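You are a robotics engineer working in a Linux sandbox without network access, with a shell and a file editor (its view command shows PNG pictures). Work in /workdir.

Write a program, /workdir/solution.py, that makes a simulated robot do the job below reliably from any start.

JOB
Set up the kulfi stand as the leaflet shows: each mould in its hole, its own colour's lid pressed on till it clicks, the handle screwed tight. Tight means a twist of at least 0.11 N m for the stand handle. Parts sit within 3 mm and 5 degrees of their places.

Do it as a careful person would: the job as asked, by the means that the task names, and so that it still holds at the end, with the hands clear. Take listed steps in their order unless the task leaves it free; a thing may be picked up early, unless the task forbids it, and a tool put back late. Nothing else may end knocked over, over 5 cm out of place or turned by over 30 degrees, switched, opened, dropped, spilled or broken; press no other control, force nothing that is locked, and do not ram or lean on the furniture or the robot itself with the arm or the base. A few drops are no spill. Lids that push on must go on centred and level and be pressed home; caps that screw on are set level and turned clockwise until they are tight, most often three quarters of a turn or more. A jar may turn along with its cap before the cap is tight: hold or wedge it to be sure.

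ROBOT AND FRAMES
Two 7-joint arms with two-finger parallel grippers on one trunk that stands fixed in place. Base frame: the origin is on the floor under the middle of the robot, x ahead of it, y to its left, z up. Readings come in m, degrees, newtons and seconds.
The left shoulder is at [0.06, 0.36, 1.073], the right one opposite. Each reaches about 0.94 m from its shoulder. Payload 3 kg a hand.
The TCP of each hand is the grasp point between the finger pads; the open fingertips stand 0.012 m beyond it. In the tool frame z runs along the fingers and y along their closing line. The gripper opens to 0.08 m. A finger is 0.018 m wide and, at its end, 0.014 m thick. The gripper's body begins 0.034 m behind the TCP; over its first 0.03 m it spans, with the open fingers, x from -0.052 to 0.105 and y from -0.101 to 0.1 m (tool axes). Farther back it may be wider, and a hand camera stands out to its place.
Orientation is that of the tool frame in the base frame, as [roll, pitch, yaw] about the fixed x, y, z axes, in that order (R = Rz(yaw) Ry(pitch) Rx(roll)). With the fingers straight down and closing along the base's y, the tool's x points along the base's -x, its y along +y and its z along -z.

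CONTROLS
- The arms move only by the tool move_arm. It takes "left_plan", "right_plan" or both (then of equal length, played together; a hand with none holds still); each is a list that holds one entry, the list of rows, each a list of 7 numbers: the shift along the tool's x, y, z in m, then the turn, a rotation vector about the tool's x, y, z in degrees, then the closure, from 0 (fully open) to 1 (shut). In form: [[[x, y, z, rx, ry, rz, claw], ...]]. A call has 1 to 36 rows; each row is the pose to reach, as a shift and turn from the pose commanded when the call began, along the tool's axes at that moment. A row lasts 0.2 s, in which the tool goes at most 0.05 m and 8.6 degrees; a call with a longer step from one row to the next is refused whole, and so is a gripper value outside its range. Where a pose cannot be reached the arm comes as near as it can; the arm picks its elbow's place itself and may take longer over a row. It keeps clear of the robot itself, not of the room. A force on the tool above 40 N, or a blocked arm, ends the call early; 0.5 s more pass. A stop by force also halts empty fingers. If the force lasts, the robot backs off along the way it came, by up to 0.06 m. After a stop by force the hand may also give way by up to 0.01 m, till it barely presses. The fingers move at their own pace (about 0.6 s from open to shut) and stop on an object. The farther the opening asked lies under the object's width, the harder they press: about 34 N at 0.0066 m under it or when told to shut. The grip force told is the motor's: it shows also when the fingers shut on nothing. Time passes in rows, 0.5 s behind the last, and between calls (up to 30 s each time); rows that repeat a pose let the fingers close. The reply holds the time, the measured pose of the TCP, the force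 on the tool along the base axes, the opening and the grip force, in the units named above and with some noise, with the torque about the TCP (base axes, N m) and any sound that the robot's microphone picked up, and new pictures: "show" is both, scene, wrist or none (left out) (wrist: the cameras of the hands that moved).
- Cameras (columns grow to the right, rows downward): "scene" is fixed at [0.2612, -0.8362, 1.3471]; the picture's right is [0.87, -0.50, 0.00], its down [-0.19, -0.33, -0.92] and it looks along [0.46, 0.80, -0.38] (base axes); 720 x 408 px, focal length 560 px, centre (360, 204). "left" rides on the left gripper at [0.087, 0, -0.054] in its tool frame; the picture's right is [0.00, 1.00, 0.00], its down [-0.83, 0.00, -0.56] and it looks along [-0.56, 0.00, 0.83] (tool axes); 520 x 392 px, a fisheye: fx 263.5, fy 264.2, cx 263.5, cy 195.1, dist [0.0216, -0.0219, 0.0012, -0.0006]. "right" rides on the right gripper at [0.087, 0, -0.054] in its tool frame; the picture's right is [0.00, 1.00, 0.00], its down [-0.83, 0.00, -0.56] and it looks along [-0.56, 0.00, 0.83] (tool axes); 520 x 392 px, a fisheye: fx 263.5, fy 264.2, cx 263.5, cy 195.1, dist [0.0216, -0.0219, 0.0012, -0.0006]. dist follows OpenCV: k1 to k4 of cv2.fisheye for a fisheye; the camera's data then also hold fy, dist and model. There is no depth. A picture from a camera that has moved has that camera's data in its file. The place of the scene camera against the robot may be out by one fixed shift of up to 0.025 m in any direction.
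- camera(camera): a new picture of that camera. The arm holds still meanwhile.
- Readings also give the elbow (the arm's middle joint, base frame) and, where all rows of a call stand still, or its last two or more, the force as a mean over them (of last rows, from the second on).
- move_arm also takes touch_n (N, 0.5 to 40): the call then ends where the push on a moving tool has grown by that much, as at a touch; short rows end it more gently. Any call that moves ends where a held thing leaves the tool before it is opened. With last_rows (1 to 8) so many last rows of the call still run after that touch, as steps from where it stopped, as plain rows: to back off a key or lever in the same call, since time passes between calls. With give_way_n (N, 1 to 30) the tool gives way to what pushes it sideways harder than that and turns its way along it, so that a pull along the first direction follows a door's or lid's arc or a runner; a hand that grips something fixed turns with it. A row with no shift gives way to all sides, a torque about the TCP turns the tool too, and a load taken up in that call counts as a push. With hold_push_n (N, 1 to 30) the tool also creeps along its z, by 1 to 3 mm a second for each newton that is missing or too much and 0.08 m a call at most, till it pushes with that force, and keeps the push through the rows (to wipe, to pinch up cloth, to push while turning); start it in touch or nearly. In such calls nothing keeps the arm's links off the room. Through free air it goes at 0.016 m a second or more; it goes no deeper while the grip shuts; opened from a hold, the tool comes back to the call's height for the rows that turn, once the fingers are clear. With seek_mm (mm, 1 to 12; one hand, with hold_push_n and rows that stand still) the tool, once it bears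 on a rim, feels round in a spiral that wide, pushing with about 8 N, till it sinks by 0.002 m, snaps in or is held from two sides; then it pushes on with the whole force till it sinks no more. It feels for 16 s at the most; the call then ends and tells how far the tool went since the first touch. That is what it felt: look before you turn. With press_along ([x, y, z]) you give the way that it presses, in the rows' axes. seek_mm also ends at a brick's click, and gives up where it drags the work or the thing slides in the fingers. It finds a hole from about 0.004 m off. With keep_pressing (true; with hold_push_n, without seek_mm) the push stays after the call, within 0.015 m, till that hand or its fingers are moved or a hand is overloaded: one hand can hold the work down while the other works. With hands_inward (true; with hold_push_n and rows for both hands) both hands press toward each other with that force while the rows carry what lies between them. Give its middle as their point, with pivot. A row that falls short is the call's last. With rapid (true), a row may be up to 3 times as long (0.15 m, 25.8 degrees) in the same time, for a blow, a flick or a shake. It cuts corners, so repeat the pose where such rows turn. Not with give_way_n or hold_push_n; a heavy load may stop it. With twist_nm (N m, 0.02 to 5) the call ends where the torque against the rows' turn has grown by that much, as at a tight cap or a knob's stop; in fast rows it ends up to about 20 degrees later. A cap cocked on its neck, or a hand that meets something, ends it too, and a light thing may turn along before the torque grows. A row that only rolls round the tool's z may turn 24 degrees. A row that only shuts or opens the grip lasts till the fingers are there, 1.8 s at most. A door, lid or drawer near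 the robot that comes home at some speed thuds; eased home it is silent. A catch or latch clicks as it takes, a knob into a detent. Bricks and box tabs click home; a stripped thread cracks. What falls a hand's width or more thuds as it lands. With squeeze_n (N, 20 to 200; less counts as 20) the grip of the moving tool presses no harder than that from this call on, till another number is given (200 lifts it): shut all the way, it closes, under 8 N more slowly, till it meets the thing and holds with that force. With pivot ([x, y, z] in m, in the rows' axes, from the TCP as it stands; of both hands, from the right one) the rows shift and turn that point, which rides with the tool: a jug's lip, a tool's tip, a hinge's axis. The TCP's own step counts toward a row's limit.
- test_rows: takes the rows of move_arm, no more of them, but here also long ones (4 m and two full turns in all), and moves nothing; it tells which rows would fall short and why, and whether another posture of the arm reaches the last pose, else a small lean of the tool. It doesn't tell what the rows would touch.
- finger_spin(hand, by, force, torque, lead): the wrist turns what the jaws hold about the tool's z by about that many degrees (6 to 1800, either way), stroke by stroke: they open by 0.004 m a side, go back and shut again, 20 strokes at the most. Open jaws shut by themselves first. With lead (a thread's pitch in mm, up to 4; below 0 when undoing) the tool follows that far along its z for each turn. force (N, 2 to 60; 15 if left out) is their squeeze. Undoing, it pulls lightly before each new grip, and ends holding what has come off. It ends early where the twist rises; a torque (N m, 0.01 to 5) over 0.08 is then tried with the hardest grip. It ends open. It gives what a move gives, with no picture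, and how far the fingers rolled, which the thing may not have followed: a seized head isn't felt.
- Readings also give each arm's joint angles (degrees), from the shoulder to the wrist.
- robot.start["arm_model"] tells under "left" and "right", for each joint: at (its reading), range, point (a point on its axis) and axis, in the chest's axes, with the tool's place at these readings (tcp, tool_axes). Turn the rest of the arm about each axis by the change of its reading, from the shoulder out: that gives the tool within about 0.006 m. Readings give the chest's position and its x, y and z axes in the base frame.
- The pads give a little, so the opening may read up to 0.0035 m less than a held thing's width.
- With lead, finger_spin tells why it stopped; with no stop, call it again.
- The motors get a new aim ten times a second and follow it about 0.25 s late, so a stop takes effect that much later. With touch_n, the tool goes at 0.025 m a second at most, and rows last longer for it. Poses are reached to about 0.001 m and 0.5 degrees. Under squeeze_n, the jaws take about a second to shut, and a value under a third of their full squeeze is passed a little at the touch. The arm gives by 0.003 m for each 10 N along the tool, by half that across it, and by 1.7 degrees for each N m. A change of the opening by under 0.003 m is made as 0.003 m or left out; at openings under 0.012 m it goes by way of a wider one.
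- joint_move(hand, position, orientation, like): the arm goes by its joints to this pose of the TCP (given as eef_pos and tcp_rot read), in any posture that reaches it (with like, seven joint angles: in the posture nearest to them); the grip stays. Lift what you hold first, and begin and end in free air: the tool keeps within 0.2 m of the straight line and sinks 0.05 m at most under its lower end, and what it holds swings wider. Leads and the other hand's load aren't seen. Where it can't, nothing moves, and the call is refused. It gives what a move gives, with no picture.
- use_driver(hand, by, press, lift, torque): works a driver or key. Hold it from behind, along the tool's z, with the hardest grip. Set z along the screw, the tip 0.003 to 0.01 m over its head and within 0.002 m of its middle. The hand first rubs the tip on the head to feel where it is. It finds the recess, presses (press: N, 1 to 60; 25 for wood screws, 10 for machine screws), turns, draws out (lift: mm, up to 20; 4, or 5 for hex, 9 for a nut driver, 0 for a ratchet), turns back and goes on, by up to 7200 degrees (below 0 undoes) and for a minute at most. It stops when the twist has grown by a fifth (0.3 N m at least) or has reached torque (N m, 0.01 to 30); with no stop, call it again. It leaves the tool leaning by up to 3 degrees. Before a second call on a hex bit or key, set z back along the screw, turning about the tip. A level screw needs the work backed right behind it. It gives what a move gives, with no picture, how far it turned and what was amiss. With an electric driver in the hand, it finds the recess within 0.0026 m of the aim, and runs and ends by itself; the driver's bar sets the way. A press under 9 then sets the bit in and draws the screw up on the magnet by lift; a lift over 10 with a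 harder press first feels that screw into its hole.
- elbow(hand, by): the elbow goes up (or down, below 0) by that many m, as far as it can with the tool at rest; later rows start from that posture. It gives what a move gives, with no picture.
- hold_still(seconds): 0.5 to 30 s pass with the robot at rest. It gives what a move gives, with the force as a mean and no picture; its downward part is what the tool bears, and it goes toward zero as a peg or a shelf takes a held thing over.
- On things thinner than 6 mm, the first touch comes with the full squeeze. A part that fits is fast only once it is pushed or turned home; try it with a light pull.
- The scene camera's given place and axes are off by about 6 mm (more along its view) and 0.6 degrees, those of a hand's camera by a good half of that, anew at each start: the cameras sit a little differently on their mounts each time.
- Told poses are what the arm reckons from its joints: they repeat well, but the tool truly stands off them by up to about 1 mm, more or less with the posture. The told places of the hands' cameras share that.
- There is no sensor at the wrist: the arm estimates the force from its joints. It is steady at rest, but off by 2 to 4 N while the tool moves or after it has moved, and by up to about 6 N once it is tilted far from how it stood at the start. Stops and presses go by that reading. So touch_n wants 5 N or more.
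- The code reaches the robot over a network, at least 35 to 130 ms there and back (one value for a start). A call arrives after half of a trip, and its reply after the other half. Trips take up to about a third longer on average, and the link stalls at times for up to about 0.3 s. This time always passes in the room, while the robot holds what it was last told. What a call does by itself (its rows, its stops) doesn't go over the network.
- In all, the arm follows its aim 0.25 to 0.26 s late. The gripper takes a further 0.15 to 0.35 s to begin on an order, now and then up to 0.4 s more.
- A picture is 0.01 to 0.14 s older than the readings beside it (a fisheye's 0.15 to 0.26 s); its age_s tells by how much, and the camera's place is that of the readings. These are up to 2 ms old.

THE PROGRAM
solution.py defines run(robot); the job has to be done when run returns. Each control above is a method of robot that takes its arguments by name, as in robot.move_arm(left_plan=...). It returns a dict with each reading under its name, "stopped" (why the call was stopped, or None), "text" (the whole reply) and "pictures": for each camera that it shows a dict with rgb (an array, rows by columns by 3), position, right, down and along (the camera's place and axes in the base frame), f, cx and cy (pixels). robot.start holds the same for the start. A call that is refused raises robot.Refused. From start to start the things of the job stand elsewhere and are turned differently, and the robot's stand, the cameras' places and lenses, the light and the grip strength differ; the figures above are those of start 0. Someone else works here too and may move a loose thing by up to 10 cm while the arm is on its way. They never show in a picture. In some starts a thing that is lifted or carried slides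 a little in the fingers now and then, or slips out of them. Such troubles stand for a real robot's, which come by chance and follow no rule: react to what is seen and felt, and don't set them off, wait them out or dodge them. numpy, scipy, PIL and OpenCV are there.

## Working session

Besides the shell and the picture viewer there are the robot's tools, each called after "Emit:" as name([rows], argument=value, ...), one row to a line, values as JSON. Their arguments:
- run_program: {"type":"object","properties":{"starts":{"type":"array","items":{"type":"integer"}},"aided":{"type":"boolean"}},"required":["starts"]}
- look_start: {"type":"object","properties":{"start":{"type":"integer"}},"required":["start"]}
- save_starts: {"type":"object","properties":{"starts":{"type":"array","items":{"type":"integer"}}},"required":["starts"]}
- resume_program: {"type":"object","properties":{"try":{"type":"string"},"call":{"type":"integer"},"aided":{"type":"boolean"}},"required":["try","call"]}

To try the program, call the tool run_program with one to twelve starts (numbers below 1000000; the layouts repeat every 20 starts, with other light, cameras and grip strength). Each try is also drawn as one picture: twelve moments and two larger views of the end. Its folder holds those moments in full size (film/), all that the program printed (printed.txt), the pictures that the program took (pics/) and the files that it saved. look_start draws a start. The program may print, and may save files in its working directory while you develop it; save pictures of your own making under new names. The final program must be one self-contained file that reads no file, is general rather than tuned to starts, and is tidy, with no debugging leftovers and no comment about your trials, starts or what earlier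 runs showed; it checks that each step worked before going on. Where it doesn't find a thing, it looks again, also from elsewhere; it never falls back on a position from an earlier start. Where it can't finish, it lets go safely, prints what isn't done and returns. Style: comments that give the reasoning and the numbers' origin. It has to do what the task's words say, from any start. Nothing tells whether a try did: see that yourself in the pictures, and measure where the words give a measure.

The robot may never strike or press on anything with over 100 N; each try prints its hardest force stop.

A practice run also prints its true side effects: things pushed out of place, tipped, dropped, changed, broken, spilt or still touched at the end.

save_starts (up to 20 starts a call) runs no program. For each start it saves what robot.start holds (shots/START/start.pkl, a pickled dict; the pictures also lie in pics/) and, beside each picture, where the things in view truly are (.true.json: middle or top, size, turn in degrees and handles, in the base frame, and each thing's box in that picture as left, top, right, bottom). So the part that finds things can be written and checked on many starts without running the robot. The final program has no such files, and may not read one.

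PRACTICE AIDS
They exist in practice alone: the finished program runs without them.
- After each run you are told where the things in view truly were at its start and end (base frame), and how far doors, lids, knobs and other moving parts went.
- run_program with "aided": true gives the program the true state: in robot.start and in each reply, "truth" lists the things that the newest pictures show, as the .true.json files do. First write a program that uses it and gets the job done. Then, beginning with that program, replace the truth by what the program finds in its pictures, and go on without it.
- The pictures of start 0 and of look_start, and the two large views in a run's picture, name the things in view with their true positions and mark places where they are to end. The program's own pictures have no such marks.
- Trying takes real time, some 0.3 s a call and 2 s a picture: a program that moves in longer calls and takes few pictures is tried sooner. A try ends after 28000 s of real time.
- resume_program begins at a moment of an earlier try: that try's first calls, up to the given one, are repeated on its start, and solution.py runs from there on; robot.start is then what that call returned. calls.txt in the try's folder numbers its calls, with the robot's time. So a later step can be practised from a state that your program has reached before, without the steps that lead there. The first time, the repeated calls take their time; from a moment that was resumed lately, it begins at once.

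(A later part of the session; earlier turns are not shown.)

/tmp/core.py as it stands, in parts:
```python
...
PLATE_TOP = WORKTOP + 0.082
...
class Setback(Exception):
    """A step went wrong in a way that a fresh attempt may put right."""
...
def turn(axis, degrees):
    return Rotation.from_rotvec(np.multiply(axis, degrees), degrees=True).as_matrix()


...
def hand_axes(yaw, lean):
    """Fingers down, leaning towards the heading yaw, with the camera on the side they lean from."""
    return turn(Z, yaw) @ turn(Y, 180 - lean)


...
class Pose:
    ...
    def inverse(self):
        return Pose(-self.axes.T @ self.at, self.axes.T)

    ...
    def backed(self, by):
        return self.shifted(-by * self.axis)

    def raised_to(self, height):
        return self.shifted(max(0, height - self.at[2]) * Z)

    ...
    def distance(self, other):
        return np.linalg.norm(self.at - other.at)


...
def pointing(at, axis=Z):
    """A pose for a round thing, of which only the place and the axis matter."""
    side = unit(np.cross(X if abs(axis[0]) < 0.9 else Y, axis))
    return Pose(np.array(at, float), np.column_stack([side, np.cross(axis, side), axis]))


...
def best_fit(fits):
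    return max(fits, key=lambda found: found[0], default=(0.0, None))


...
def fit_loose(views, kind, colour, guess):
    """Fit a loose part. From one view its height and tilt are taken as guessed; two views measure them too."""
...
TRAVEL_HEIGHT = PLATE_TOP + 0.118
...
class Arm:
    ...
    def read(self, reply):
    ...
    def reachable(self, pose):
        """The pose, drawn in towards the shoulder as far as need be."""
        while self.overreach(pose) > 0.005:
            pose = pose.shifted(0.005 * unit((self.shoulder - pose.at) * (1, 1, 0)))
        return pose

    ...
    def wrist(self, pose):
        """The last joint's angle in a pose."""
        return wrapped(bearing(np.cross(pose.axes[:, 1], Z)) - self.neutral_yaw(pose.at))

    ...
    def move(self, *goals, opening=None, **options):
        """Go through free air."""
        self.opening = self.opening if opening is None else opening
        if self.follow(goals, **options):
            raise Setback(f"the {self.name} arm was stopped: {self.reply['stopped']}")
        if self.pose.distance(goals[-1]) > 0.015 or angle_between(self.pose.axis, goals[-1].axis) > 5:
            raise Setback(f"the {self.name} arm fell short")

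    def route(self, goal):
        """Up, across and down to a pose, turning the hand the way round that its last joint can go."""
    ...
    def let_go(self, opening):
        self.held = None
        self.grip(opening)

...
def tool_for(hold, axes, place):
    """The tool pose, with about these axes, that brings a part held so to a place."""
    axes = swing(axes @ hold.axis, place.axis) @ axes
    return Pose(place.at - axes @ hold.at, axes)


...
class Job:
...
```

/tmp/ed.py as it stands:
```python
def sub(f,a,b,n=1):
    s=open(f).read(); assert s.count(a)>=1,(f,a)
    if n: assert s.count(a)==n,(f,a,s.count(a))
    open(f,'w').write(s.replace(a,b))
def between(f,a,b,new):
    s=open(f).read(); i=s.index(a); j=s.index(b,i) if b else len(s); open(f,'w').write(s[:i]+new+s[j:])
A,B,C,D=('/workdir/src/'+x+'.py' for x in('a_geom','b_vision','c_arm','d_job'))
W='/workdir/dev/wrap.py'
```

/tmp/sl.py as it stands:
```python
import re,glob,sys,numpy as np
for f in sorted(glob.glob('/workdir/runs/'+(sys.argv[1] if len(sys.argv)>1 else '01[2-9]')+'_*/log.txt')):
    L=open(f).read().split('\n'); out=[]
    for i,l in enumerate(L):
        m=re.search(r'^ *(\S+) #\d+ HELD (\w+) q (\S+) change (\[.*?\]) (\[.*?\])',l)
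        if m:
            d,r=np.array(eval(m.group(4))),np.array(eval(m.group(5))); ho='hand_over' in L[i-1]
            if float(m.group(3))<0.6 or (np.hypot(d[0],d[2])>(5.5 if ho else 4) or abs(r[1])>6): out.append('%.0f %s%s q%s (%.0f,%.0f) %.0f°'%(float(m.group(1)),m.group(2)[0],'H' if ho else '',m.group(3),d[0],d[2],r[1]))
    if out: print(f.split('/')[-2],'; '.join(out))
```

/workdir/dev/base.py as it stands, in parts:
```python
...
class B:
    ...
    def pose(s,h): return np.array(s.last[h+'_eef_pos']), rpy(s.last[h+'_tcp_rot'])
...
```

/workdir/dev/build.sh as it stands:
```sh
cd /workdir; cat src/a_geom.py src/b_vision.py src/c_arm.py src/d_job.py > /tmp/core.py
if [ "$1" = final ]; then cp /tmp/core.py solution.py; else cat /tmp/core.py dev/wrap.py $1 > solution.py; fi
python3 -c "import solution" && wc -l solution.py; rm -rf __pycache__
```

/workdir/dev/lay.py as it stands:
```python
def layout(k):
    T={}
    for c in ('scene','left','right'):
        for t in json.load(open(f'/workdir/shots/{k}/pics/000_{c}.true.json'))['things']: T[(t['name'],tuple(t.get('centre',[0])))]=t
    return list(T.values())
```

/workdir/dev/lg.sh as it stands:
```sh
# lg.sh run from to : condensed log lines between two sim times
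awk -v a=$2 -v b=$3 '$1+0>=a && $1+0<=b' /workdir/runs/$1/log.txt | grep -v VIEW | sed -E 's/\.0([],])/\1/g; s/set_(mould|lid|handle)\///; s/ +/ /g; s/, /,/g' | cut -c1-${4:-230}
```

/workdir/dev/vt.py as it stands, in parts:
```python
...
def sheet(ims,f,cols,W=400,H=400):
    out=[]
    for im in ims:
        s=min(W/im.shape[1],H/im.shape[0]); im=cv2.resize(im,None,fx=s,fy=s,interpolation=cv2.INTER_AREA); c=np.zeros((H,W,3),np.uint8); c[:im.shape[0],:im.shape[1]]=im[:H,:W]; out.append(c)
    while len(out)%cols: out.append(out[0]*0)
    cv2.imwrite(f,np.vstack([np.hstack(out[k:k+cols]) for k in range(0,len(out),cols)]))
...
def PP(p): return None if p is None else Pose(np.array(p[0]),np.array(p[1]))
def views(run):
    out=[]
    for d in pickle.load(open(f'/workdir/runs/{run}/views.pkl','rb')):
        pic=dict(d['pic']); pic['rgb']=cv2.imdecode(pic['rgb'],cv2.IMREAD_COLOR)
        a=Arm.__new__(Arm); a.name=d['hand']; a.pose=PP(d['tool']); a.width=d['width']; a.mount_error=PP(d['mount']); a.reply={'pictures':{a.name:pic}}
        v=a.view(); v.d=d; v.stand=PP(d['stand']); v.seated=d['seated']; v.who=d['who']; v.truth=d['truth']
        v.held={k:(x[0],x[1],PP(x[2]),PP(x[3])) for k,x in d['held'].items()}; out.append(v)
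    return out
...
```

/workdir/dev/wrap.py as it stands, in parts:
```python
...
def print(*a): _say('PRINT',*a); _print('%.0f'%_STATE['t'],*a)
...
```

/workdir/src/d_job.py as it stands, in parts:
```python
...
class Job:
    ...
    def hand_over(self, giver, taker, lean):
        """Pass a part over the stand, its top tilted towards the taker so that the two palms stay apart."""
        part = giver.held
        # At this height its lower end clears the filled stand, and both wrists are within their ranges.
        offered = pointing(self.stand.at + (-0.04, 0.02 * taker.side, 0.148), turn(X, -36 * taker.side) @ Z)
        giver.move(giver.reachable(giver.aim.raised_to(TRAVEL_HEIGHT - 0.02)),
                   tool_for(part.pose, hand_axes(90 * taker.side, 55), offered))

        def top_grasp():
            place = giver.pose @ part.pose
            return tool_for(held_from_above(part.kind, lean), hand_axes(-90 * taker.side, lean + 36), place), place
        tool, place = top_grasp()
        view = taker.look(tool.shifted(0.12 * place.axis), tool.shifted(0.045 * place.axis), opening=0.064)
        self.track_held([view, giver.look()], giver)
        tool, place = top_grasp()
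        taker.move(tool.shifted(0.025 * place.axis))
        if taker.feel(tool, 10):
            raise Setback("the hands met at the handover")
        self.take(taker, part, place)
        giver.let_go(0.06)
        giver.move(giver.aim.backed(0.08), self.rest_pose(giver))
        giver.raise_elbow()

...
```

```bash
cd /workdir && sh dev/lg.sh 016_start314 70 96 300; echo; sh dev/lg.sh 017_start566 35 44 300; python3 /tmp/sl.py '01[4679]'
```

```text
 73.3 #29 l seat_mould 15 {'touch_n': 10} [696.7,110.4,968.9] [-179.7,9.3,160.1] w 0.0356 F [0.3,-1,-0.8] T 0.01 q [50,29,-32,102,20,46,-11] miss [0.4,0.1,-0.4]
 75.6 #30 l seat_mould 8 {'touch_n': 6} [696.7,109.7,960.4] [-179.7,9.3,160.1] w 0.0356 F [0.3,-0.3,-0.2] T -0.09 q [49,29,-31,102,21,45,-11] stopped in row 8 (left hand): the force on the tool changed by as much as was asked; the commanded pose now lies on the row's line,as far along as th miss [0.
 76.8 #31 l 2 [696.2,110.5,960.4] [-179.7,9.3,160.1] w 0.0497 F [0.5,-0.4,-1.2] T -0.04 q [49,29,-31,102,21,45,-11]
 78.3 #32 l back_out 5 [695.8,110.7,1035.3] [-179.7,9.3,160.1] w 0.0497 F [1,-1,-0.3] T -0.18 q [50,24,-33,98,16,53,-8] miss [-0.9,1,-0.1]
 78.3 #32 STAND q 0.93 moved 0.7 yaw 30.7
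 78.3 #32 SEATED 0 mould True q 1.00 [-0.7,0.3,0.2]
 80.8 #33 l park 9 [574.2,389.4,1111.5] [179.8,5.4,179.9] w 0.0497 F [-0.1,-0.4,-0.5] T -0.26 q [45,-15,-45,125,-12,60,6] miss [-1,-0.6,-0.5]
 80.8 #33 PICK right mould orange merit 11.7 [11,0,0] [725.4,-237,888.5] [0.99,0.02,0.16] 
 83.2 #34 r pick/close_in/measure_loose 9 [693.8,-235.2,959.5] [-179.9,0.3,-168.7] w 0.08 F [-0.4,0.9,-0.1] T -0.11 q [8,23,4,104,-2,53,1] miss [0.2,0.5,1]
 83.2 #34 PICK right mould orange merit 11.2 [11,0,0] [724.9,-235.6,888.6] [0.99,0.02,0.15] 
 84.6 #35 r pick 1 [693.7,-235,938.4] [179.8,-0.1,-168.7] w 0.0629 F [-0.7,-1,0.1] T -0.1 q [8,25,4,104,-2,51,1] miss [0.6,-0.8,-0.3]
 87.2 #36 r pick 10 {'touch_n': 10} [693.4,-233.9,889.2] [-179.9,0.2,-168.7] w 0.0629 F [-1.2,-0.2,0.2] T -0.03 q [8,29,3,106,-2,45,2] miss [0.3,0.3,0.5]
 89.7 #37 r pick 2 {'squeeze_n': 24} [693.4,-233.8,889.5] [-179.9,0.2,-168.7] w 0.0347 F [-0.4,-0.7,0.5] T -0.04 q [8,29,3,106,-2,45,2]
 90.9 #38 r pick 3 [693.3,-233.9,919.3] [-179.9,0.2,-168.7] w 0.0347 F [0.1,0.2,-0.3] T -0.12 q [8,26,4,105,-2,48,1] miss [0.1,0.1,0.4]
 92.6 #39 r hand_over 16 [693,-234.2,1035] [-179.7,0,-168.7] w 0.0218 F [0.6,0.4,0] T -0.08 q [8,19,4,99,-2,62,1] stopped in row 4 (right hand): the held thing left the tool; the commanded pose is now the measured one miss [87.8,-311.5,-33.5]
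 92.6 #39 PRINT Setback: the right arm was stopped: stopped in row 4 (right hand): the held thing left the tool; the commanded pose is now the measured one.
 93.4 #40 r recover/withdraw 1 [692.8,-234.4,1059.5] [-179.7,-0.1,-168.7] w 0.0 F [0,1.1,-0.7] T -0.19 q [8,18,4,97,-2,66,1]
 93.4 #40 PRINT On the way back,the orange mould slipped out of the right hand.
 94.4 #41 r recover/withdraw 2 [693.2,-233.7,1109.1] [-179.7,-0.1,-168.7] w 0.0 F [0.9,1.3,-1.2] T -0.17 q [8,16,4,92,-1,73,1] miss [0.4,0.4,-0.4]
 95.8 #42 r recover/withdraw/park 3 [574.6,-230.6,1112.7] [180,5,-179.9] w 0.0 F [0,-0.2,1] T -0.13 q [9,-7,5,122,-1,60,15] miss [-0.6,-0.6,0.7]

 35.5 #15 l pick 1 [737.1,91.6,938.8] [-179.9,0,-156.1] w 0.073 F [-0.8,-0.4,-0.6] T 0.01 q [28,40,-8,80,6,61,42] miss [0.2,0.4,0.2]
 38.2 #16 l pick 11 {'touch_n': 10} [736.6,91,888.9] [-179.9,0,-156.1] w 0.073 F [-0.6,-0.9,0.2] T 0.13 q [28,44,-8,81,6,56,42] miss [-0.3,-0.2,0.3]
 40.2 #17 l pick 2 {'squeeze_n': 24} [736.3,90.9,889.3] [179.9,0,-156.1] w 0.0388 F [-1.5,-1.4,3.1] T 0.1 q [28,44,-8,81,6,56,42]
 41.4 #18 l pick 3 [736.7,91.1,917.9] [179.8,-0.1,-156.1] w 0.039 F [-0.1,-0.4,-1.9] T -0.03 q [28,42,-8,80,6,59,42] miss [-0,-0,-0.9]
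 42.5 #19 l hand_over 20 [737.1,91,927.2] [179.9,0,-156.1] w 0.0 F [-1.2,-1.2,0.3] T 0.14 q [28,41,-8,80,6,60,42] stopped in row 1 (left hand): the held thing left the tool; the commanded pose is now the measured one
 42.5 #19 PRINT Setback: the pink mould slipped out of the left hand.
 43.5 #20 l recover/withdraw 2 [736.7,91.4,977.1] [179.9,0,-156.1] w 0.0 F [-0.8,-1.6,-1.8] T 0.01 q [28,38,-8,78,5,65,43] miss [-0.4,0.5,-0.1]
014_start300 154 m q0.90 (-1,5) -0°; 186 mH q0.67 (11,-8) -27°; 536 h q0.86 (-3,3) 2°
014_start301 189 mH q0.78 (6,-1) -1°
014_start302 158 m q0.90 (-4,2) 1°; 208 m q0.87 (-4,2) 2°; 482 l q0.54 (-2,-0) -1°
014_start303 203 m q0.90 (-3,3) 3°; 296 m q0.50 (-1,2) -0°; 451 l q0.56 (-0,-0) -1°
014_start304 108 m q0.98 (-2,6) 2°; 443 l q0.59 (-1,1) -1°; 449 l q0.52 (-3,2) 3°; 454 l q0.50 (-4,2) 5°; 489 h q0.81 (1,4) 1°
014_start307 140 mH q0.79 (-8,-0) -2°
014_start308 156 m q0.98 (-4,2) 2°
014_start311 110 m q0.86 (-0,6) 4°; 322 l q0.57 (-0,-0) -1°; 484 l q0.51 (-1,0) -1°
016_start315 188 mH q0.94 (-10,-2) -0°
016_start420 187 mH q0.85 (6,1) 4°; 201 m q0.88 (-3,3) 1°; 290 m q0.56 (-2,3) -7°
016_start422 284 m q0.69 (-0,6) -0°; 443 l q0.52 (-1,-0) 4°
016_start423 56 mH q0.86 (6,-2) -0°; 304 m q0.39 (-2,2) 1°
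017_start524 52 mH q0.95 (8,-1) 0°; 295 m q0.80 (-4,3) 2°
017_start566 505 h q0.85 (3,12) 0°
017_start587 160 m q0.99 (-4,4) 1°
017_start608 51 mH q0.89 (7,-0) 3°; 95 mH q0.93 (-8,-1) -0°; 185 mH q0.87 (8,1) 6°
017_start629 344 l q0.50 (-1,1) -2°
017_start650 195 mH q0.89 (7,-0) 1°; 290 mH q0.81 (-4,-4) -2°
017_start671 54 mH q0.83 (7,-2) -2°; 293 m q0.41 (-0,2) -3°; 450 l q0.31 (-1,0) -1°
017_start692 306 m q0.72 (-1,6) 2°
017_start713 192 mH q0.82 (6,-2) 0°
017_start734 57 mH q0.94 (7,-1) 4°
017_start756 446 l q0.59 (-2,0) -1°; 477 h q0.71 (10,2) -10°
019_start608 56 mH q0.94 (-5,-5) -2°
```

```bash
cd /workdir && python3 - <<'E'
exec(open('/tmp/ed.py').read())
sub(D,'''        giver.move(giver.reachable(giver.aim.raised_to(TRAVEL_HEIGHT - 0.02)),
                   tool_for(part.pose, hand_axes(90 * taker.side, 55), offered))
''','''        giver.move(*giver.route(tool_for(part.pose, hand_axes(90 * taker.side, 55), offered)))
''')
E
cat > /tmp/rt.py <<'E'
exec(open('/workdir/dev/vt.py').read())
def arm(name):
    a=Arm.__new__(Arm); a.name=name; a.side=1 if name=='left' else -1; a.shoulder=np.array([0.06,0.36*a.side,1.073]); return a
for name in('left','right'):
  a=arm(name); ts=-a.side
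  for st in ([.63,0,PLATE_TOP],[.74,.09,PLATE_TOP],[.68,-.08,PLATE_TOP]):
    for yaw in (-25,0,25,100,-100,180):
        part=pointing(np.array([st[0]+.08,st[1]+.2*a.side,.8885]),turn(Z,yaw*a.side)@turn(Y,-9)@X)
        out=[]
        for lean,far in((0,0),(20,0),(10,.013)):
            tool=Pose(part.backed(.032+far).at,hand_axes(yaw*a.side,lean)).backed(.005); hold=tool.inverse()@part; a.aim=tool.backed(.03)
            offered = pointing(np.array(st) + (-0.04, 0.02 * ts, 0.148), turn(X, -36 * ts) @ Z)
            g=tool_for(hold, hand_axes(90*ts,55), offered); r=a.route(g)
            out.append((len(r),round(g.at[2],3),round(a.wrist(a.aim)),round(a.wrist(g))))
        print(name,st[:2],yaw,out)
E
python3 /tmp/rt.py | sed 's/np.float64//g' | head -20
```

```text
left [0.63, 0] -25 [(2, (1.068), 33, -11), (2, (1.066), 33, -11), (2, (1.056), 33, -12)]
left [0.63, 0] 0 [(2, (1.068), 60, -11), (2, (1.066), 60, -11), (2, (1.056), 60, -12)]
left [0.63, 0] 25 [(2, (1.068), 86, -11), (2, (1.066), 86, -11), (2, (1.056), 87, -12)]
left [0.63, 0] 100 [(3, (1.068), 161, -11), (3, (1.066), 162, -11), (3, (1.056), 163, -12)]
left [0.63, 0] -100 [(2, (1.068), -44, -11), (2, (1.066), -45, -11), (2, (1.056), -45, -12)]
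left [0.63, 0] 180 [(2, (1.068), -122, -11), (2, (1.066), -122, -11), (2, (1.056), -122, -12)]
left [0.74, 0.09] -25 [(2, (1.068), 24, -22), (2, (1.066), 24, -22), (2, (1.056), 24, -23)]
left [0.74, 0.09] 0 [(2, (1.068), 50, -22), (2, (1.066), 51, -22), (2, (1.056), 51, -23)]
left [0.74, 0.09] 25 [(2, (1.068), 77, -22), (2, (1.066), 77, -22), (2, (1.056), 77, -23)]
left [0.74, 0.09] 100 [(3, (1.068), 153, -22), (3, (1.066), 153, -22), (3, (1.056), 154, -23)]
left [0.74, 0.09] -100 [(2, (1.068), -52, -22), (2, (1.066), -53, -22), (2, (1.056), -53, -23)]
left [0.74, 0.09] 180 [(2, (1.068), -130, -22), (2, (1.066), -130, -22), (2, (1.056), -130, -23)]
left [0.68, -0.08] -25 [(2, (1.068), 39, -8), (2, (1.066), 39, -8), (2, (1.056), 38, -8)]
left [0.68, -0.08] 0 [(2, (1.068), 65, -8), (2, (1.066), 65, -8), (2, (1.056), 65, -8)]
left [0.68, -0.08] 25 [(2, (1.068), 91, -8), (2, (1.066), 91, -8), (2, (1.056), 92, -8)]
left [0.68, -0.08] 100 [(3, (1.068), 166, -8), (3, (1.066), 167, -8), (3, (1.056), 167, -8)]
left [0.68, -0.08] -100 [(2, (1.068), -39, -8), (2, (1.066), -39, -8), (2, (1.056), -40, -8)]
left [0.68, -0.08] 180 [(2, (1.068), -117, -8), (2, (1.066), -117, -8), (2, (1.056), -117, -8)]
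right [0.63, 0] -25 [(2, (1.068), -33, 11), (2, (1.066), -33, 11), (2, (1.056), -33, 12)]
right [0.63, 0] 0 [(2, (1.068), -60, 11), (2, (1.066), -60, 11), (2, (1.056), -60, 12)]
```

```bash
cd /workdir && cat dev/part.py; cat > dev/inject4.py <<'E'

# ======================= development: the last two moulds are laid crosswise on their trays
_DONE=set(); _ho=Job.hand_over
def _h(self,giver,taker,lean):
    left=[p for p in self.loose if p.kind=='mould' and (p.pose.at[1]-self.stand.at[1])*giver.side>0]
    if not left and giver.name not in _DONE:
        _DONE.add(giver.name); s=giver.source.tool
        spot=Pose(np.array([s.at[0]+0.0,self.stand.at[1]+0.26*giver.side,s.at[2]+0.012]),hand_axes(95*giver.side,0))
        giver.move(*giver.route(spot)); giver.let_go(0.06); raise Setback('INJECT crosswise')
    _ho(self,giver,taker,lean)
Job.hand_over=_h
_fill=Job.fill
def _f(self,kind,hole,again):
    if kind!='mould': raise SystemError('stop after moulds')
    _fill(self,kind,hole,again)
Job.fill=_f
E
sh dev/build.sh dev/inject4.py
```

```text
# ======================= development: only the two moulds next to the stand
def _work(self):
    self.attempt(lambda again: self.prepare())
    for hole in (0,3): self.attempt(partial(self.fill,"mould",hole))
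Job.work=_work
Job.not_done=lambda s:['rest']
1512 solution.py
```

Emit:
run_program(starts=[806,811,815], aided=true)

```text
start 806: the program ran to its end; ended at 606 s after 231 calls; force stops 0; side effects: none; picture: runs/022_start806/film.png
truly, at the start (base frame, m): kulfi stand middle [0.681, -0.074, 0.907], turned -86.0 degrees; green kulfi mould middle [0.731, 0.247, 0.882], turned -89.0 degrees; orange kulfi mould middle [0.73, 0.167, 0.882], turned -89.0 degrees; pink kulfi mould middle [0.728, 0.087, 0.882], turned -89.0 degrees; green kulfi mould middle [0.725, -0.318, 0.882], turned -91.0 degrees; orange kulfi mould middle [0.72, -0.398, 0.882], turned -91.0 degrees; pink kulfi mould middle [0.729, -0.238, 0.882], turned -91.0 degrees; green mould lid middle [0.624, 0.089, 0.873], turned 179.0 degrees; orange mould lid middle [0.627, 0.249, 0.873], turned 179.0 degrees; pink mould lid middle [0.625, 0.169, 0.873], turned 179.0 degrees; green mould lid middle [0.62, -0.312, 0.873], turned 177.0 degrees; orange mould lid middle [0.616, -0.392, 0.873], turned 177.0 degrees; pink mould lid middle [0.625, -0.232, 0.873], turned 177.0 degrees; stand handle middle [0.696, -0.498, 0.902], turned 170.0 degrees; blue tray middle [0.687, 0.168, 0.866], turned -91.0 degrees; kitchen scale tare button middle [0.614, 0.375, 0.879], slid to -0.0 (shut 0.0, open 0.002)
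truly, at the end (base frame, m): kulfi stand middle [0.676, -0.074, 0.907], turned -86.0 degrees; green kulfi mould middle [0.758, 0.17, 0.882], turned 11.0 degrees; orange kulfi mould middle [0.729, -0.101, 0.916], turned 161.0 degrees; pink kulfi mould middle [0.725, -0.041, 0.916], turned 131.0 degrees; green kulfi mould middle [0.671, -0.015, 0.916], turned 40.0 degrees; orange kulfi mould middle [0.621, -0.047, 0.916], turned 56.0 degrees; pink kulfi mould middle [0.625, -0.107, 0.916], turned 65.0 degrees; green mould lid middle [0.624, 0.089, 0.873], turned 179.0 degrees; orange mould lid middle [0.627, 0.249, 0.873], turned 179.0 degrees; pink mould lid middle [0.625, 0.169, 0.873], turned 179.0 degrees; green mould lid middle [0.623, -0.313, 0.873], turned 177.0 degrees; orange mould lid middle [0.619, -0.393, 0.873], turned 177.0 degrees; pink mould lid middle [0.627, -0.233, 0.873], turned 177.0 degrees; stand handle middle [0.696, -0.498, 0.902], turned 170.0 degrees; grey tray middle [0.684, -0.316, 0.866], turned -93.0 degrees; kitchen scale tare button middle [0.614, 0.375, 0.879], slid to -0.0 (shut 0.0, open 0.002)
truly, parts that move: kitchen scale tare button slides from 0 (shut) to 2 (open) mm: -0 at the start, -0 to -0 on the way, -0 at the end
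147 Setback: INJECT crosswise.
175 Setback: there is no room to take the green mould.
202 Setback: there is no room to take the green mould.
229 Setback: there is no room to take the green mould.
256 Setback: there is no room to take the green mould.
370 Setback: INJECT crosswise.
404 Setback: the right hand met something over the green mould.
487 Setback: there is no room to take the green mould.
514 Setback: there is no room to take the green mould.
541 Setback: there is no room to take the green mould.
570 Setback: there is no room to take the green mould.
598 Setback: there is no room to take the green mould.
eback (most recent call last):
  File "solution.py", line 1493, in run
    try: _run(_Robot(robot))
         ~~~~^^^^^^^^^^^^^^^
  File "solution.py", line 1420, in run
    job.work()
    ~~~~~~~~^^
  File "solution.py", line 1395, in work
    if hole in self.seated and self.attempt(partial(self.fill, "lid", hole)) and hole not in self.clicked:
                               ~~~~~~~~~~~~^^^^^^^^^^^^^^^^^^^^^^^^^^^^^^^^^
  File "solution.py", line 1378, in attempt
    step(count > 0)
    ~~~~^^^^^^^^^^^
  File "solution.py", line 1510, in _f
    if kind!='mould': raise SystemError('stop after moulds')
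                      ^^^^^^^^^^^^^^^^^^^^^^^^^^^^^^^^^^^^^^
SystemError: stop after moulds

start 811: the program ran to its end; ended at 583 s after 220 calls; force stops 0; side effects: none; picture: runs/022_start811/film.png
truly, at the start (base frame, m): kulfi stand middle [0.679, -0.062, 0.907], turned -83.0 degrees; green kulfi mould middle [0.716, 0.267, 0.882], turned -86.0 degrees; orange kulfi mould middle [0.718, 0.187, 0.882], turned -86.0 degrees; pink kulfi mould middle [0.719, 0.107, 0.882], turned -86.0 degrees; green kulfi mould middle [0.732, -0.32, 0.882], turned -88.0 degrees; orange kulfi mould middle [0.732, -0.4, 0.882], turned -88.0 degrees; pink kulfi mould middle [0.732, -0.24, 0.882], turned -88.0 degrees; green mould lid middle [0.615, 0.105, 0.873], turned -179.0 degrees; orange mould lid middle [0.612, 0.265, 0.873], turned -179.0 degrees; pink mould lid middle [0.613, 0.185, 0.873], turned -179.0 degrees; green mould lid middle [0.628, -0.32, 0.873], turned 180.0 degrees; orange mould lid middle [0.628, -0.4, 0.873], turned 180.0 degrees; pink mould lid middle [0.628, -0.24, 0.873], turned -180.0 degrees; stand handle middle [0.666, -0.522, 0.902], turned -148.0 degrees; blue tray middle [0.675, 0.186, 0.866], turned -89.0 degrees; kitchen scale tare button middle [0.614, 0.375, 0.879], slid to -0.0 (shut 0.0, open 0.002)
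truly, at the end (base frame, m): kulfi stand middle [0.678, -0.062, 0.907], turned -84.0 degrees; green kulfi mould middle [0.684, -0.123, 0.916], turned -162.0 degrees; orange kulfi mould middle [0.732, -0.086, 0.916], turned 160.0 degrees; pink kulfi mould middle [0.725, -0.027, 0.916], turned 129.0 degrees; green kulfi mould middle [0.757, -0.308, 0.882], turned 171.0 degrees; orange kulfi mould middle [0.622, -0.038, 0.916], turned 58.0 degrees; pink kulfi mould middle [0.629, -0.097, 0.916], turned 66.0 degrees; green mould lid middle [0.615, 0.106, 0.873], turned -179.0 degrees; orange mould lid middle [0.612, 0.266, 0.873], turned -179.0 degrees; pink mould lid middle [0.614, 0.186, 0.873], turned -179.0 degrees; green mould lid middle [0.628, -0.32, 0.873], turned 180.0 degrees; orange mould lid middle [0.628, -0.4, 0.873], turned 180.0 degrees; pink mould lid middle [0.628, -0.24, 0.873], turned 180.0 degrees; stand handle middle [0.666, -0.522, 0.902], turned -148.0 degrees; blue tray middle [0.676, 0.187, 0.866], turned -89.0 degrees; kitchen scale tare button middle [0.614, 0.375, 0.879], slid to -0.0 (shut 0.0, open 0.002)
truly, parts that move: kitchen scale tare button slides from 0 (shut) to 2 (open) mm: -0 at the start, -0 to -0 on the way, -0 at the end
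145 Setback: INJECT crosswise.
326 Setback: INJECT crosswise.
355 Setback: there is no room to take the green mould.
385 Setback: there is no room to take the green mould.
414 Setback: there is no room to take the green mould.
442 Setback: there is no room to take the green mould.
459 Setback: there is no room to take the green mould.
487 Setback: there is no room to take the green mould.
516 Setback: there is no room to take the green mould.
545 Setback: there is no room to take the green mould.
574 Setback: there is no room to take the green mould.
eback (most recent call last):
  File "solution.py", line 1493, in run
    try: _run(_Robot(robot))
         ~~~~^^^^^^^^^^^^^^^
  File "solution.py", line 1420, in run
    job.work()
    ~~~~~~~~^^
  File "solution.py", line 1395, in work
    if hole in self.seated and self.attempt(partial(self.fill, "lid", hole)) and hole not in self.clicked:
                               ~~~~~~~~~~~~^^^^^^^^^^^^^^^^^^^^^^^^^^^^^^^^^
  File "solution.py", line 1378, in attempt
    step(count > 0)
    ~~~~^^^^^^^^^^^
  File "solution.py", line 1510, in _f
    if kind!='mould': raise SystemError('stop after moulds')
                      ^^^^^^^^^^^^^^^^^^^^^^^^^^^^^^^^^^^^^^
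SystemError: stop after moulds

start 815: the program ran to its end; ended at 872 s after 315 calls; force stops 0; side effects: none; picture: runs/022_start815/film.png
truly, at the start (base frame, m): kulfi stand middle [0.63, -0.021, 0.907], turned -88.0 degrees; green kulfi mould middle [0.67, 0.295, 0.882], turned -88.0 degrees; orange kulfi mould middle [0.669, 0.215, 0.882], turned -88.0 degrees; pink kulfi mould middle [0.668, 0.135, 0.882], turned -88.0 degrees; green kulfi mould middle [0.68, -0.281, 0.882], turned -87.0 degrees; orange kulfi mould middle [0.681, -0.361, 0.882], turned -87.0 degrees; pink kulfi mould middle [0.68, -0.201, 0.882], turned -87.0 degrees; green mould lid middle [0.563, 0.137, 0.873], turned 179.0 degrees; orange mould lid middle [0.566, 0.297, 0.873], turned 179.0 degrees; pink mould lid middle [0.564, 0.217, 0.873], turned 179.0 degrees; green mould lid middle [0.576, -0.281, 0.873], turned -180.0 degrees; orange mould lid middle [0.576, -0.361, 0.873], turned -180.0 degrees; pink mould lid middle [0.575, -0.201, 0.873], turned -180.0 degrees; stand handle middle [0.673, -0.481, 0.902], turned -173.0 degrees; blue tray middle [0.626, 0.216, 0.866], turned -91.0 degrees; kitchen scale tare button middle [0.564, 0.425, 0.879], slid to -0.0 (shut 0.0, open 0.002)
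truly, at the end (base frame, m): kulfi stand middle [0.629, -0.021, 0.907], turned -88.0 degrees; green kulfi mould middle [0.63, -0.081, 0.916], turned 130.0 degrees; orange kulfi mould middle [0.681, -0.05, 0.916], turned 159.0 degrees; pink kulfi mould middle [0.577, -0.054, 0.916], turned -169.0 degrees; green kulfi mould middle [0.68, -0.269, 0.889], turned -176.0 degrees; orange kulfi mould middle [0.576, 0.007, 0.916], turned 55.0 degrees; pink kulfi mould middle [0.679, 0.012, 0.916], turned 75.0 degrees; green mould lid middle [0.564, 0.135, 0.873], turned 179.0 degrees; orange mould lid middle [0.567, 0.295, 0.873], turned 179.0 degrees; pink mould lid middle [0.565, 0.215, 0.873], turned 179.0 degrees; green mould lid middle [0.576, -0.281, 0.873], turned -180.0 degrees; orange mould lid middle [0.576, -0.361, 0.873], turned -180.0 degrees; pink mould lid middle [0.575, -0.201, 0.873], turned -180.0 degrees; stand handle middle [0.673, -0.481, 0.902], turned -173.0 degrees; grey tray middle [0.638, -0.281, 0.866], turned -90.0 degrees; blue tray middle [0.627, 0.214, 0.866], turned -91.0 degrees
truly, parts that move: kitchen scale tare button slides from 0 (shut) to 2 (open) mm: -0 at the start, -0 to -0 on the way, -0 at the end
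185 Setback: INJECT crosswise.
335 Setback: INJECT crosswise.
399 Setback: the green mould is not clear from close by.
458 Setback: the green mould is not clear from close by.
518 Setback: the green mould is not clear from close by.
578 Setback: the green mould is not clear from close by.
625 Setback: the green mould is not clear from close by.
686 Setback: the green mould is not clear from close by.
747 Setback: the green mould is not clear from close by.
807 Setback: the green mould is not clear from close by.
867 Setback: the green mould is not clear from close by.
eback (most recent call last):
  File "solution.py", line 1493, in run
    try: _run(_Robot(robot))
         ~~~~^^^^^^^^^^^^^^^
  File "solution.py", line 1420, in run
    job.work()
    ~~~~~~~~^^
  File "solution.py", line 1395, in work
    if hole in self.seated and self.attempt(partial(self.fill, "lid", hole)) and hole not in self.clicked:
                               ~~~~~~~~~~~~^^^^^^^^^^^^^^^^^^^^^^^^^^^^^^^^^
  File "solution.py", line 1378, in attempt
    step(count > 0)
    ~~~~^^^^^^^^^^^
  File "solution.py", line 1510, in _f
    if kind!='mould': raise SystemError('stop after moulds')
                      ^^^^^^^^^^^^^^^^^^^^^^^^^^^^^^^^^^^^^^
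SystemError: stop after moulds
```

```bash
cd /workdir && sh dev/lg.sh 022_start815 340 400 220 | grep -v 'survey\|park\|withdraw' ; sh dev/lg.sh 022_start806 380 405 250 | grep -v 'survey\|park\|withdraw'; grep PICK runs/022_start8{06,11}/log.txt | awk '$9<0' | cut -c1-170 | sed -n '1,2p;9,10p;19,20p'
cat > /tmp/nr.py <<'E'
exec(open('/workdir/dev/vt.py').read())
ims=[]
for run,t,n in (('022_start815',150,3),('022_start811',140,2),('022_start806',140,1)):
    V=views(run)
    vs=[v for v in V if 'measure_loose' in v.who and v.d['call']>t][:n]
    print([v.d['call'] for v in vs])
    for v in vs: ims.append(v.picture['rgb'][::-1,::-1,::-1])
sheet(ims,'/workdir/v/nr.png',3,520,392)
E
python3 /tmp/nr.py
```

```text
 342.3 #146 l _f/look_at_place 10 [626.3,38.6,1029.6] [-179.9,9.8,150.7] w 0.0502 F [0.1,-0.4,2.6] T -0.01 q [-13,21,47,107,-20,50,13] miss [0.3,-0.7,-0.4]
 342.3 #146 STAND q 0.65 moved 0.4 err [-0.7,0.1,-0] tilt 0.0/0 yaw 31.8
 342.3 #146 SEATED 1 mould False q 0.00 [0,0,0]
 348.6 #149 LOOSE [('lp',[565,215,882]),('lo',[566,295,881]),('lg',[563,134,882]),('mg',[688,-311,889]),('lp',[576,-201,882]),('lo',[576,-361,881]),('lg',[576,-281,881]),('hw',[672,-481,939])]
 348.6 #149 PICK right mould green merit 7.8 [-66,-20,15] [688.2,-310.6,888.5] [0.02,-0.99,0.16] err [7.1,1.9,-7.3] tilt 81.0/80
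 353.5 #150 r _f/pick/close_in/measure_loose 9 [664.7,-263.4,1059.6] [165.4,19.5,113.2] w 0.0799 F [-1.3,0.4,1.1] T 0.05 q [46,5,-36,121,-21,38,90] miss [0.2,-0.8,-0.4]
 358.4 #151 r _f/pick/close_in/measure_loose 5 {'touch_n': 10} [672.4,-312.1,973.5] [165.4,19.6,113.5] w 0.0799 F [-0.5,0.1,0.8] T 0.06 q [43,14,-38,126,-14,23,83] miss [-0,-0.1,-0.2]
 361.6 #152 r _f/pick/close_in/measure_loose 4 {'touch_n': 10} [664.4,-262.6,953.1] [165.5,19.6,113.5] w 0.0799 F [-0.7,0.3,-0.7] T -0.02 q [47,17,-37,126,-15,22,90] miss [-0.1,-0,-0.6]
 363.2 #153 l _f/pick/close_in/loose_parts 3 [558.6,289.3,1111.9] [179.8,5.1,179.7] w 0.0799 F [-0.2,-0.7,0.4] T 0.17 q [-32,-15,38,127,10,60,0] miss [0.3,0.2,-0.1]
 366.8 #154 r _f/pick/close_in/loose_parts 14 [558.4,-331.1,1112] [-179.8,5.1,-179.7] w 0.0799 F [0.9,0.2,-0.1] T -0.02 q [52,-18,-44,128,-16,62,15] miss [0.1,-0.2,0]
 366.8 #154 PICK right mould green merit 7.8 [-67,-20,15] [688.4,-310.6,888.5] [0.02,-0.99,0.16] err [7.4,1.8,-7.3] tilt 81.0/80
 369.6 #155 r _f/pick/close_in/measure_loose 9 [664.6,-262.4,1060.6] [164.9,19.8,113.2] w 0.0799 F [-0.4,0.2,1.1] T 0.04 q [47,5,-36,122,-21,37,91] miss [-0.2,0.1,0.6]
 374.5 #156 r _f/pick/close_in/measure_loose 5 {'touch_n': 10} [672.6,-312.1,974] [165.7,19.5,113.7] w 0.0799 F [-0.3,-0.4,-0.7] T 0.12 q [44,14,-39,126,-13,23,82] miss [-0.2,-0.2,0.3]
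 377.7 #157 r _f/pick/close_in/measure_loose 4 {'touch_n': 10} [664.5,-262.4,953.5] [165.6,19.5,113.6] w 0.0799 F [0.3,-1.6,-0.8] T 0.16 q [48,17,-38,126,-14,23,89] miss [-0.3,0.1,-0.2]
 379.1 #158 l _f/pick/close_in/loose_parts 3 [558.6,289.3,1112] [179.9,5.1,-179.8] w 0.0799 F [0,-0.6,-0.2] T 0.1 q [-32,-15,38,127,10,61,1] miss [0.3,0.2,0]
 382.7 #159 r _f/pick/close_in/loose_parts 14 [557.3,-330.5,1111.7] [-179.8,5.4,179.9] w 0.0799 F [1.3,-1.5,-0.3] T 0.21 q [52,-19,-45,128,-16,61,16] miss [-1,0.4,-0.3]
 382.7 #159 PICK right mould green merit 7.8 [-66,-20,15] [688.3,-310.4,888.5] [0.03,-0.99,0.16] err [7.2,2.1,-7.3] tilt 81.0/80
 385.4 #160 r _f/pick/close_in/measure_loose 9 [664.4,-261.6,1059.6] [165.4,19.7,113.6] w 0.0799 F [-1.1,1.8,-0.8] T 0.05 q [48,5,-37,121,-21,38,90] miss [-0.2,0.8,-0.4]
 390.4 #161 r _f/pick/close_in/measure_loose 5 {'touch_n': 10} [672.4,-312.4,973.4] [165.4,19.8,113.9] w 0.0799 F [-1,0.2,-0.3] T 0.04 q [44,14,-39,126,-13,23,82] miss [-0.1,-0.6,-0.3]
 393.6 #162 r _f/pick/close_in/measure_loose 4 {'touch_n': 10} [664.4,-261.9,954.2] [165.4,19.8,113.9] w 0.0799 F [0,-0.6,-0.7] T -0.1 q [48,17,-38,126,-15,22,89] miss [-0.2,0.5,0.5]
 395.1 #163 l _f/pick/close_in/loose_parts 3 [558.6,289.2,1112.2] [-179.8,4.7,-179.8] w 0.0799 F [0.2,-0.7,0.2] T -0.11 q [-32,-15,38,127,10,61,0] miss [0.3,0.1,0.2]
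 398.6 #164 r _f/pick/close_in/loose_parts 14 [558.2,-331.4,1111.6] [179.8,5,179.7] w 0.0799 F [-0.2,-0.3,-0.5] T -0.04 q [53,-19,-46,128,-16,62,16] miss [-0.1,-0.5,-0.4]
 398.6 #164 PRINT Setback: the green mould is not clear from close by.
 386.4 #156 LOOSE [('mg',[753,211,888]),('lp',[624,168,881]),('lo',[626,248,881]),('lg',[622,89,881]),('mg',[744,-367,888]),('lp',[626,-233,881]),('lo',[617,-393,881]),('lg',[621,-313,881]),('hw',[696,-500,939])]
 386.4 #156 PICK right mould green merit -0.2 [-73,-20,15] [744.2,-367.5,888.5] [-0.09,-0.98,0.16] err [2.2,-1.2,-0.4] tilt 81.0/80
 391.3 #157 r _f/pick/close_in/measure_loose 10 [725.9,-317,1059.2] [165.6,19.7,106.9] w 0.0798 F [-1.7,-0.8,0] T 0.03 q [44,17,-41,110,-8,40,82] miss [-0.3,0.1,-0.8]
 396.3 #158 r _f/pick/close_in/measure_loose 5 {'touch_n': 10} [728.8,-367.2,973.5] [165.6,19.7,107] w 0.0798 F [1,0,1.3] T 0.0 q [36,24,-37,114,-2,27,76] miss [-0.6,-0.2,-0.1]
 399.4 #159 r _f/pick/close_in/measure_loose 4 {'touch_n': 10} [726.6,-317.4,954] [165.1,19.5,106.9] w 0.0798 F [0,-2.4,0.5] T 0.1 q [40,26,-37,114,-3,26,82] miss [0.4,-0.3,0.4]
 399.4 #159 PICK right mould green merit 1.5 [-74,-20,15] [742.2,-364.8,890.6] [-0.11,-0.98,0.17] err [0.9,1.3,1.2] tilt 80.3/80
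 400.9 #160 r _f/pick 1 [731.5,-319,936.6] [165.5,19.7,106.5] w 0.0738 F [-0.3,-1.1,1.3] T 0.06 q [39,29,-36,113,-2,25,82] miss [-0.2,0.1,-0.5]
 403.8 #161 r _f/pick 10 {'touch_n': 10} [746.4,-329.7,897.1] [165.4,19.5,105.9] w 0.0715 F [1,-1.4,1.6] T -0.03 q [34,35,-32,110,2,22,80] stopped in row 10 (right hand): the force on the tool changed by as much as was asked; the commanded pose now l
 403.8 #161 PRINT Setback: the right hand met something over the green mould.
runs/022_start806/log.txt: 161.6 #70 PICK left mould green merit -13.2 [95.0, -0.0, -14.0] [753.4, 210.6, 888.5] [-0.13, 0.98, 0.16] err [0.9, -2.5, -0.4] tilt 81.0/81
runs/022_start806/log.txt: 174.9 #73 PICK left mould green merit -12.7 [92.0, -0.0, -14.0] [752.0, 211.9, 889.0] [-0.15, 0.97, 0.17] err [0.8, -1.0, -0.3] tilt 80.4/81
runs/022_start806/log.txt: 386.4 #156 PICK right mould green merit -0.2 [-73.0, -20.0, 15.0] [744.2, -367.5, 888.5] [-0.09, -0.98, 0.16] err [2.2, -1.2, -0.4] tilt 81.0/8
runs/022_start806/log.txt: 417.9 #167 PICK right mould green merit -0.1 [-73.0, -20.0, 15.0] [743.8, -366.5, 888.5] [-0.09, -0.98, 0.16] err [1.0, 0.8, -0.5] tilt 80.9/80
runs/022_start806/log.txt: 570.3 #218 PICK left mould green merit -12.6 [92.0, -0.0, -14.0] [751.9, 212.0, 888.2] [-0.15, 0.98, 0.15] err [0.5, -1.0, -0.3] tilt 81.5/81
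runs/022_start806/log.txt: 584.2 #224 PICK left mould green merit -13.5 [91.0, -0.0, -14.0] [753.2, 210.8, 888.5] [-0.15, 0.98, 0.16] err [1.6, -2.2, -0.4] tilt 81.0/81
[151, 152, 156]
[147, 148]
[144]
```

View /workdir/v/nr.png

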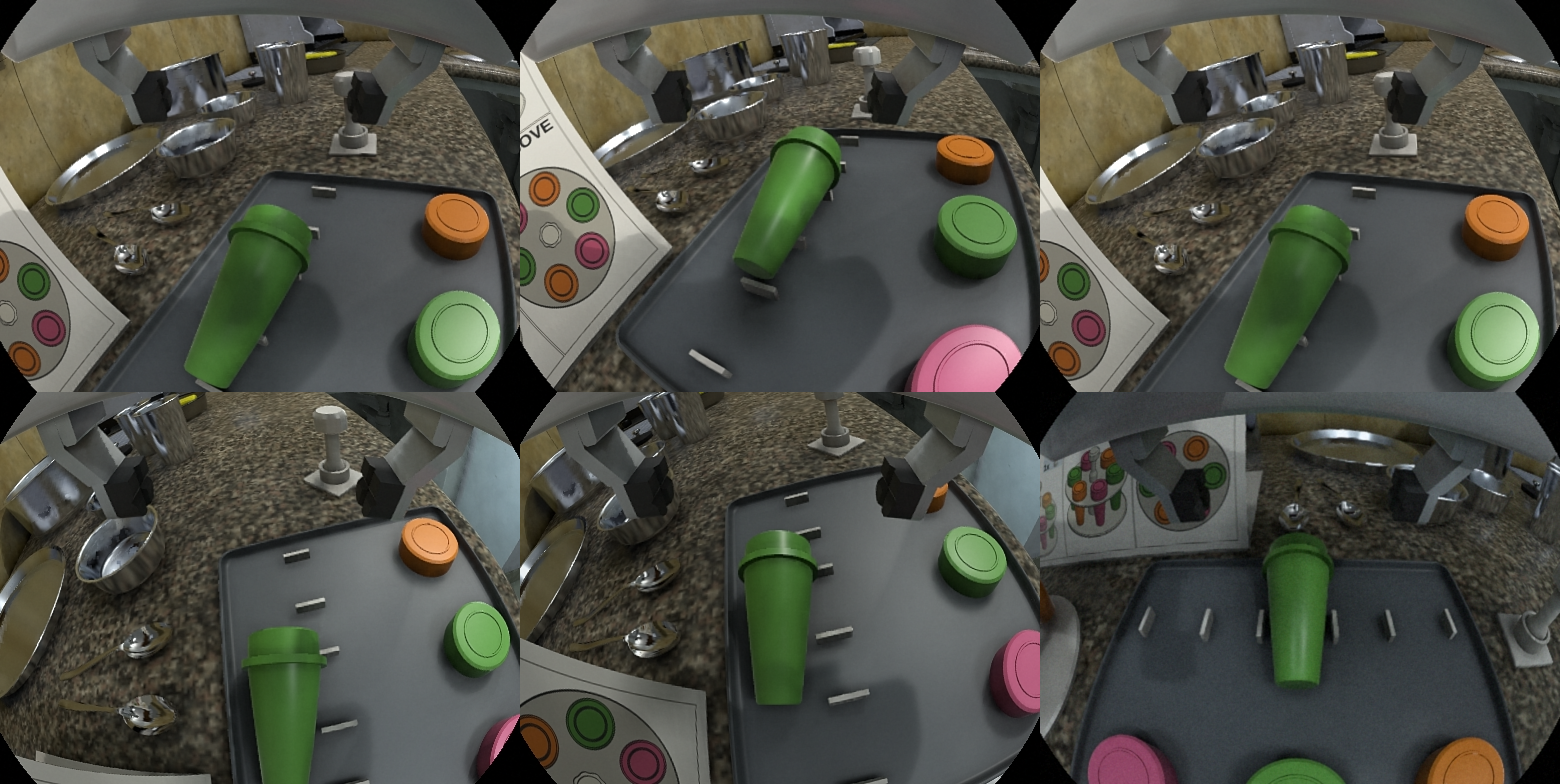

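```bash
cd /workdir && cat > /tmp/cf.py <<'E'
exec(open('/workdir/dev/vt.py').read())
for run,calls in (('022_start815',(151,156,161)),('020_start802',(73,94,115,128))):
    V=views(run)
    for c in calls:
        s,v=[[x for x in V if x.d['call']==k][0] for k in(c,c+1)]
        t=min([t for t in v.truth if t['name']=='green kulfi mould'],key=lambda t:np.linalg.norm(np.array(t['centre'])-v.tool.at))
        p=min([PP(p) for k,cc,p in v.d['loose'] if k=='mould' and cc=='green'],key=lambda p:p.distance(v.tool))
        rough=best_fit(fit_loose([o],'mould','green',p) for o in(v,s)); fine=fit_loose([v,s],'mould','green',rough[1]); f2=fit_loose([v,s],'mould','green',fine[1]); f3=fit_loose([v,s],'mould','green',f2[1])
        print(run,c,*['| q %.2f d %.1f err %s'%(q,P.distance(p)*1e3,((P.backed(.044).at-t['centre'])*1e3).round(0)) for q,P in(rough,fine,f2,f3)])
E
python3 /tmp/cf.py
```

```text
022_start815 151 | q 0.69 d 0.3 err [ 5.  2. -7.] | q 0.96 d 13.3 err [-1.  2.  2.] | q 0.96 d 13.4 err [-1.  2.  2.] | q 0.96 d 13.4 err [-1.  2.  2.]
022_start815 156 | q 0.71 d 0.6 err [ 5.  1. -7.] | q 0.96 d 13.3 err [-1.  1.  2.] | q 0.96 d 13.4 err [-1.  1.  2.] | q 0.96 d 13.4 err [-1.  1.  2.]
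022_start815 161 | q 0.69 d 0.6 err [ 5.  2. -7.] | q 0.97 d 13.3 err [-1.  2.  2.] | q 0.97 d 13.4 err [-1.  2.  2.] | q 0.97 d 13.4 err [-1.  2.  2.]
020_start802 73 | q 0.57 d 10.0 err [ -5.  -5. -13.] | q 0.80 d 21.1 err [ 2. -0.  2.] | q 0.81 d 22.2 err [ 2. -0.  2.] | q 0.80 d 22.2 err [ 2. -0.  2.]
020_start802 94 | q 0.28 d 5.7 err [  0.   1. -13.] | q 0.78 d 25.2 err [ 2. -0.  2.] | q 0.80 d 26.1 err [ 2. -0.  2.] | q 0.81 d 26.2 err [ 2. -0.  2.]
020_start802 115 | q 0.29 d 8.9 err [ -1.  -1. -13.] | q 0.76 d 25.7 err [ 2. -0.  2.] | q 0.77 d 26.2 err [ 2. -0.  2.] | q 0.77 d 26.2 err [ 2. -0.  2.]
020_start802 128 | q 0.41 d 5.7 err [  3.  -7. -13.] | q 0.59 d 11.0 err [-1. -1. -3.] | q 0.79 d 21.3 err [ 2. -0.  2.] | q 0.78 d 22.5 err [ 2. -0.  2.]
```

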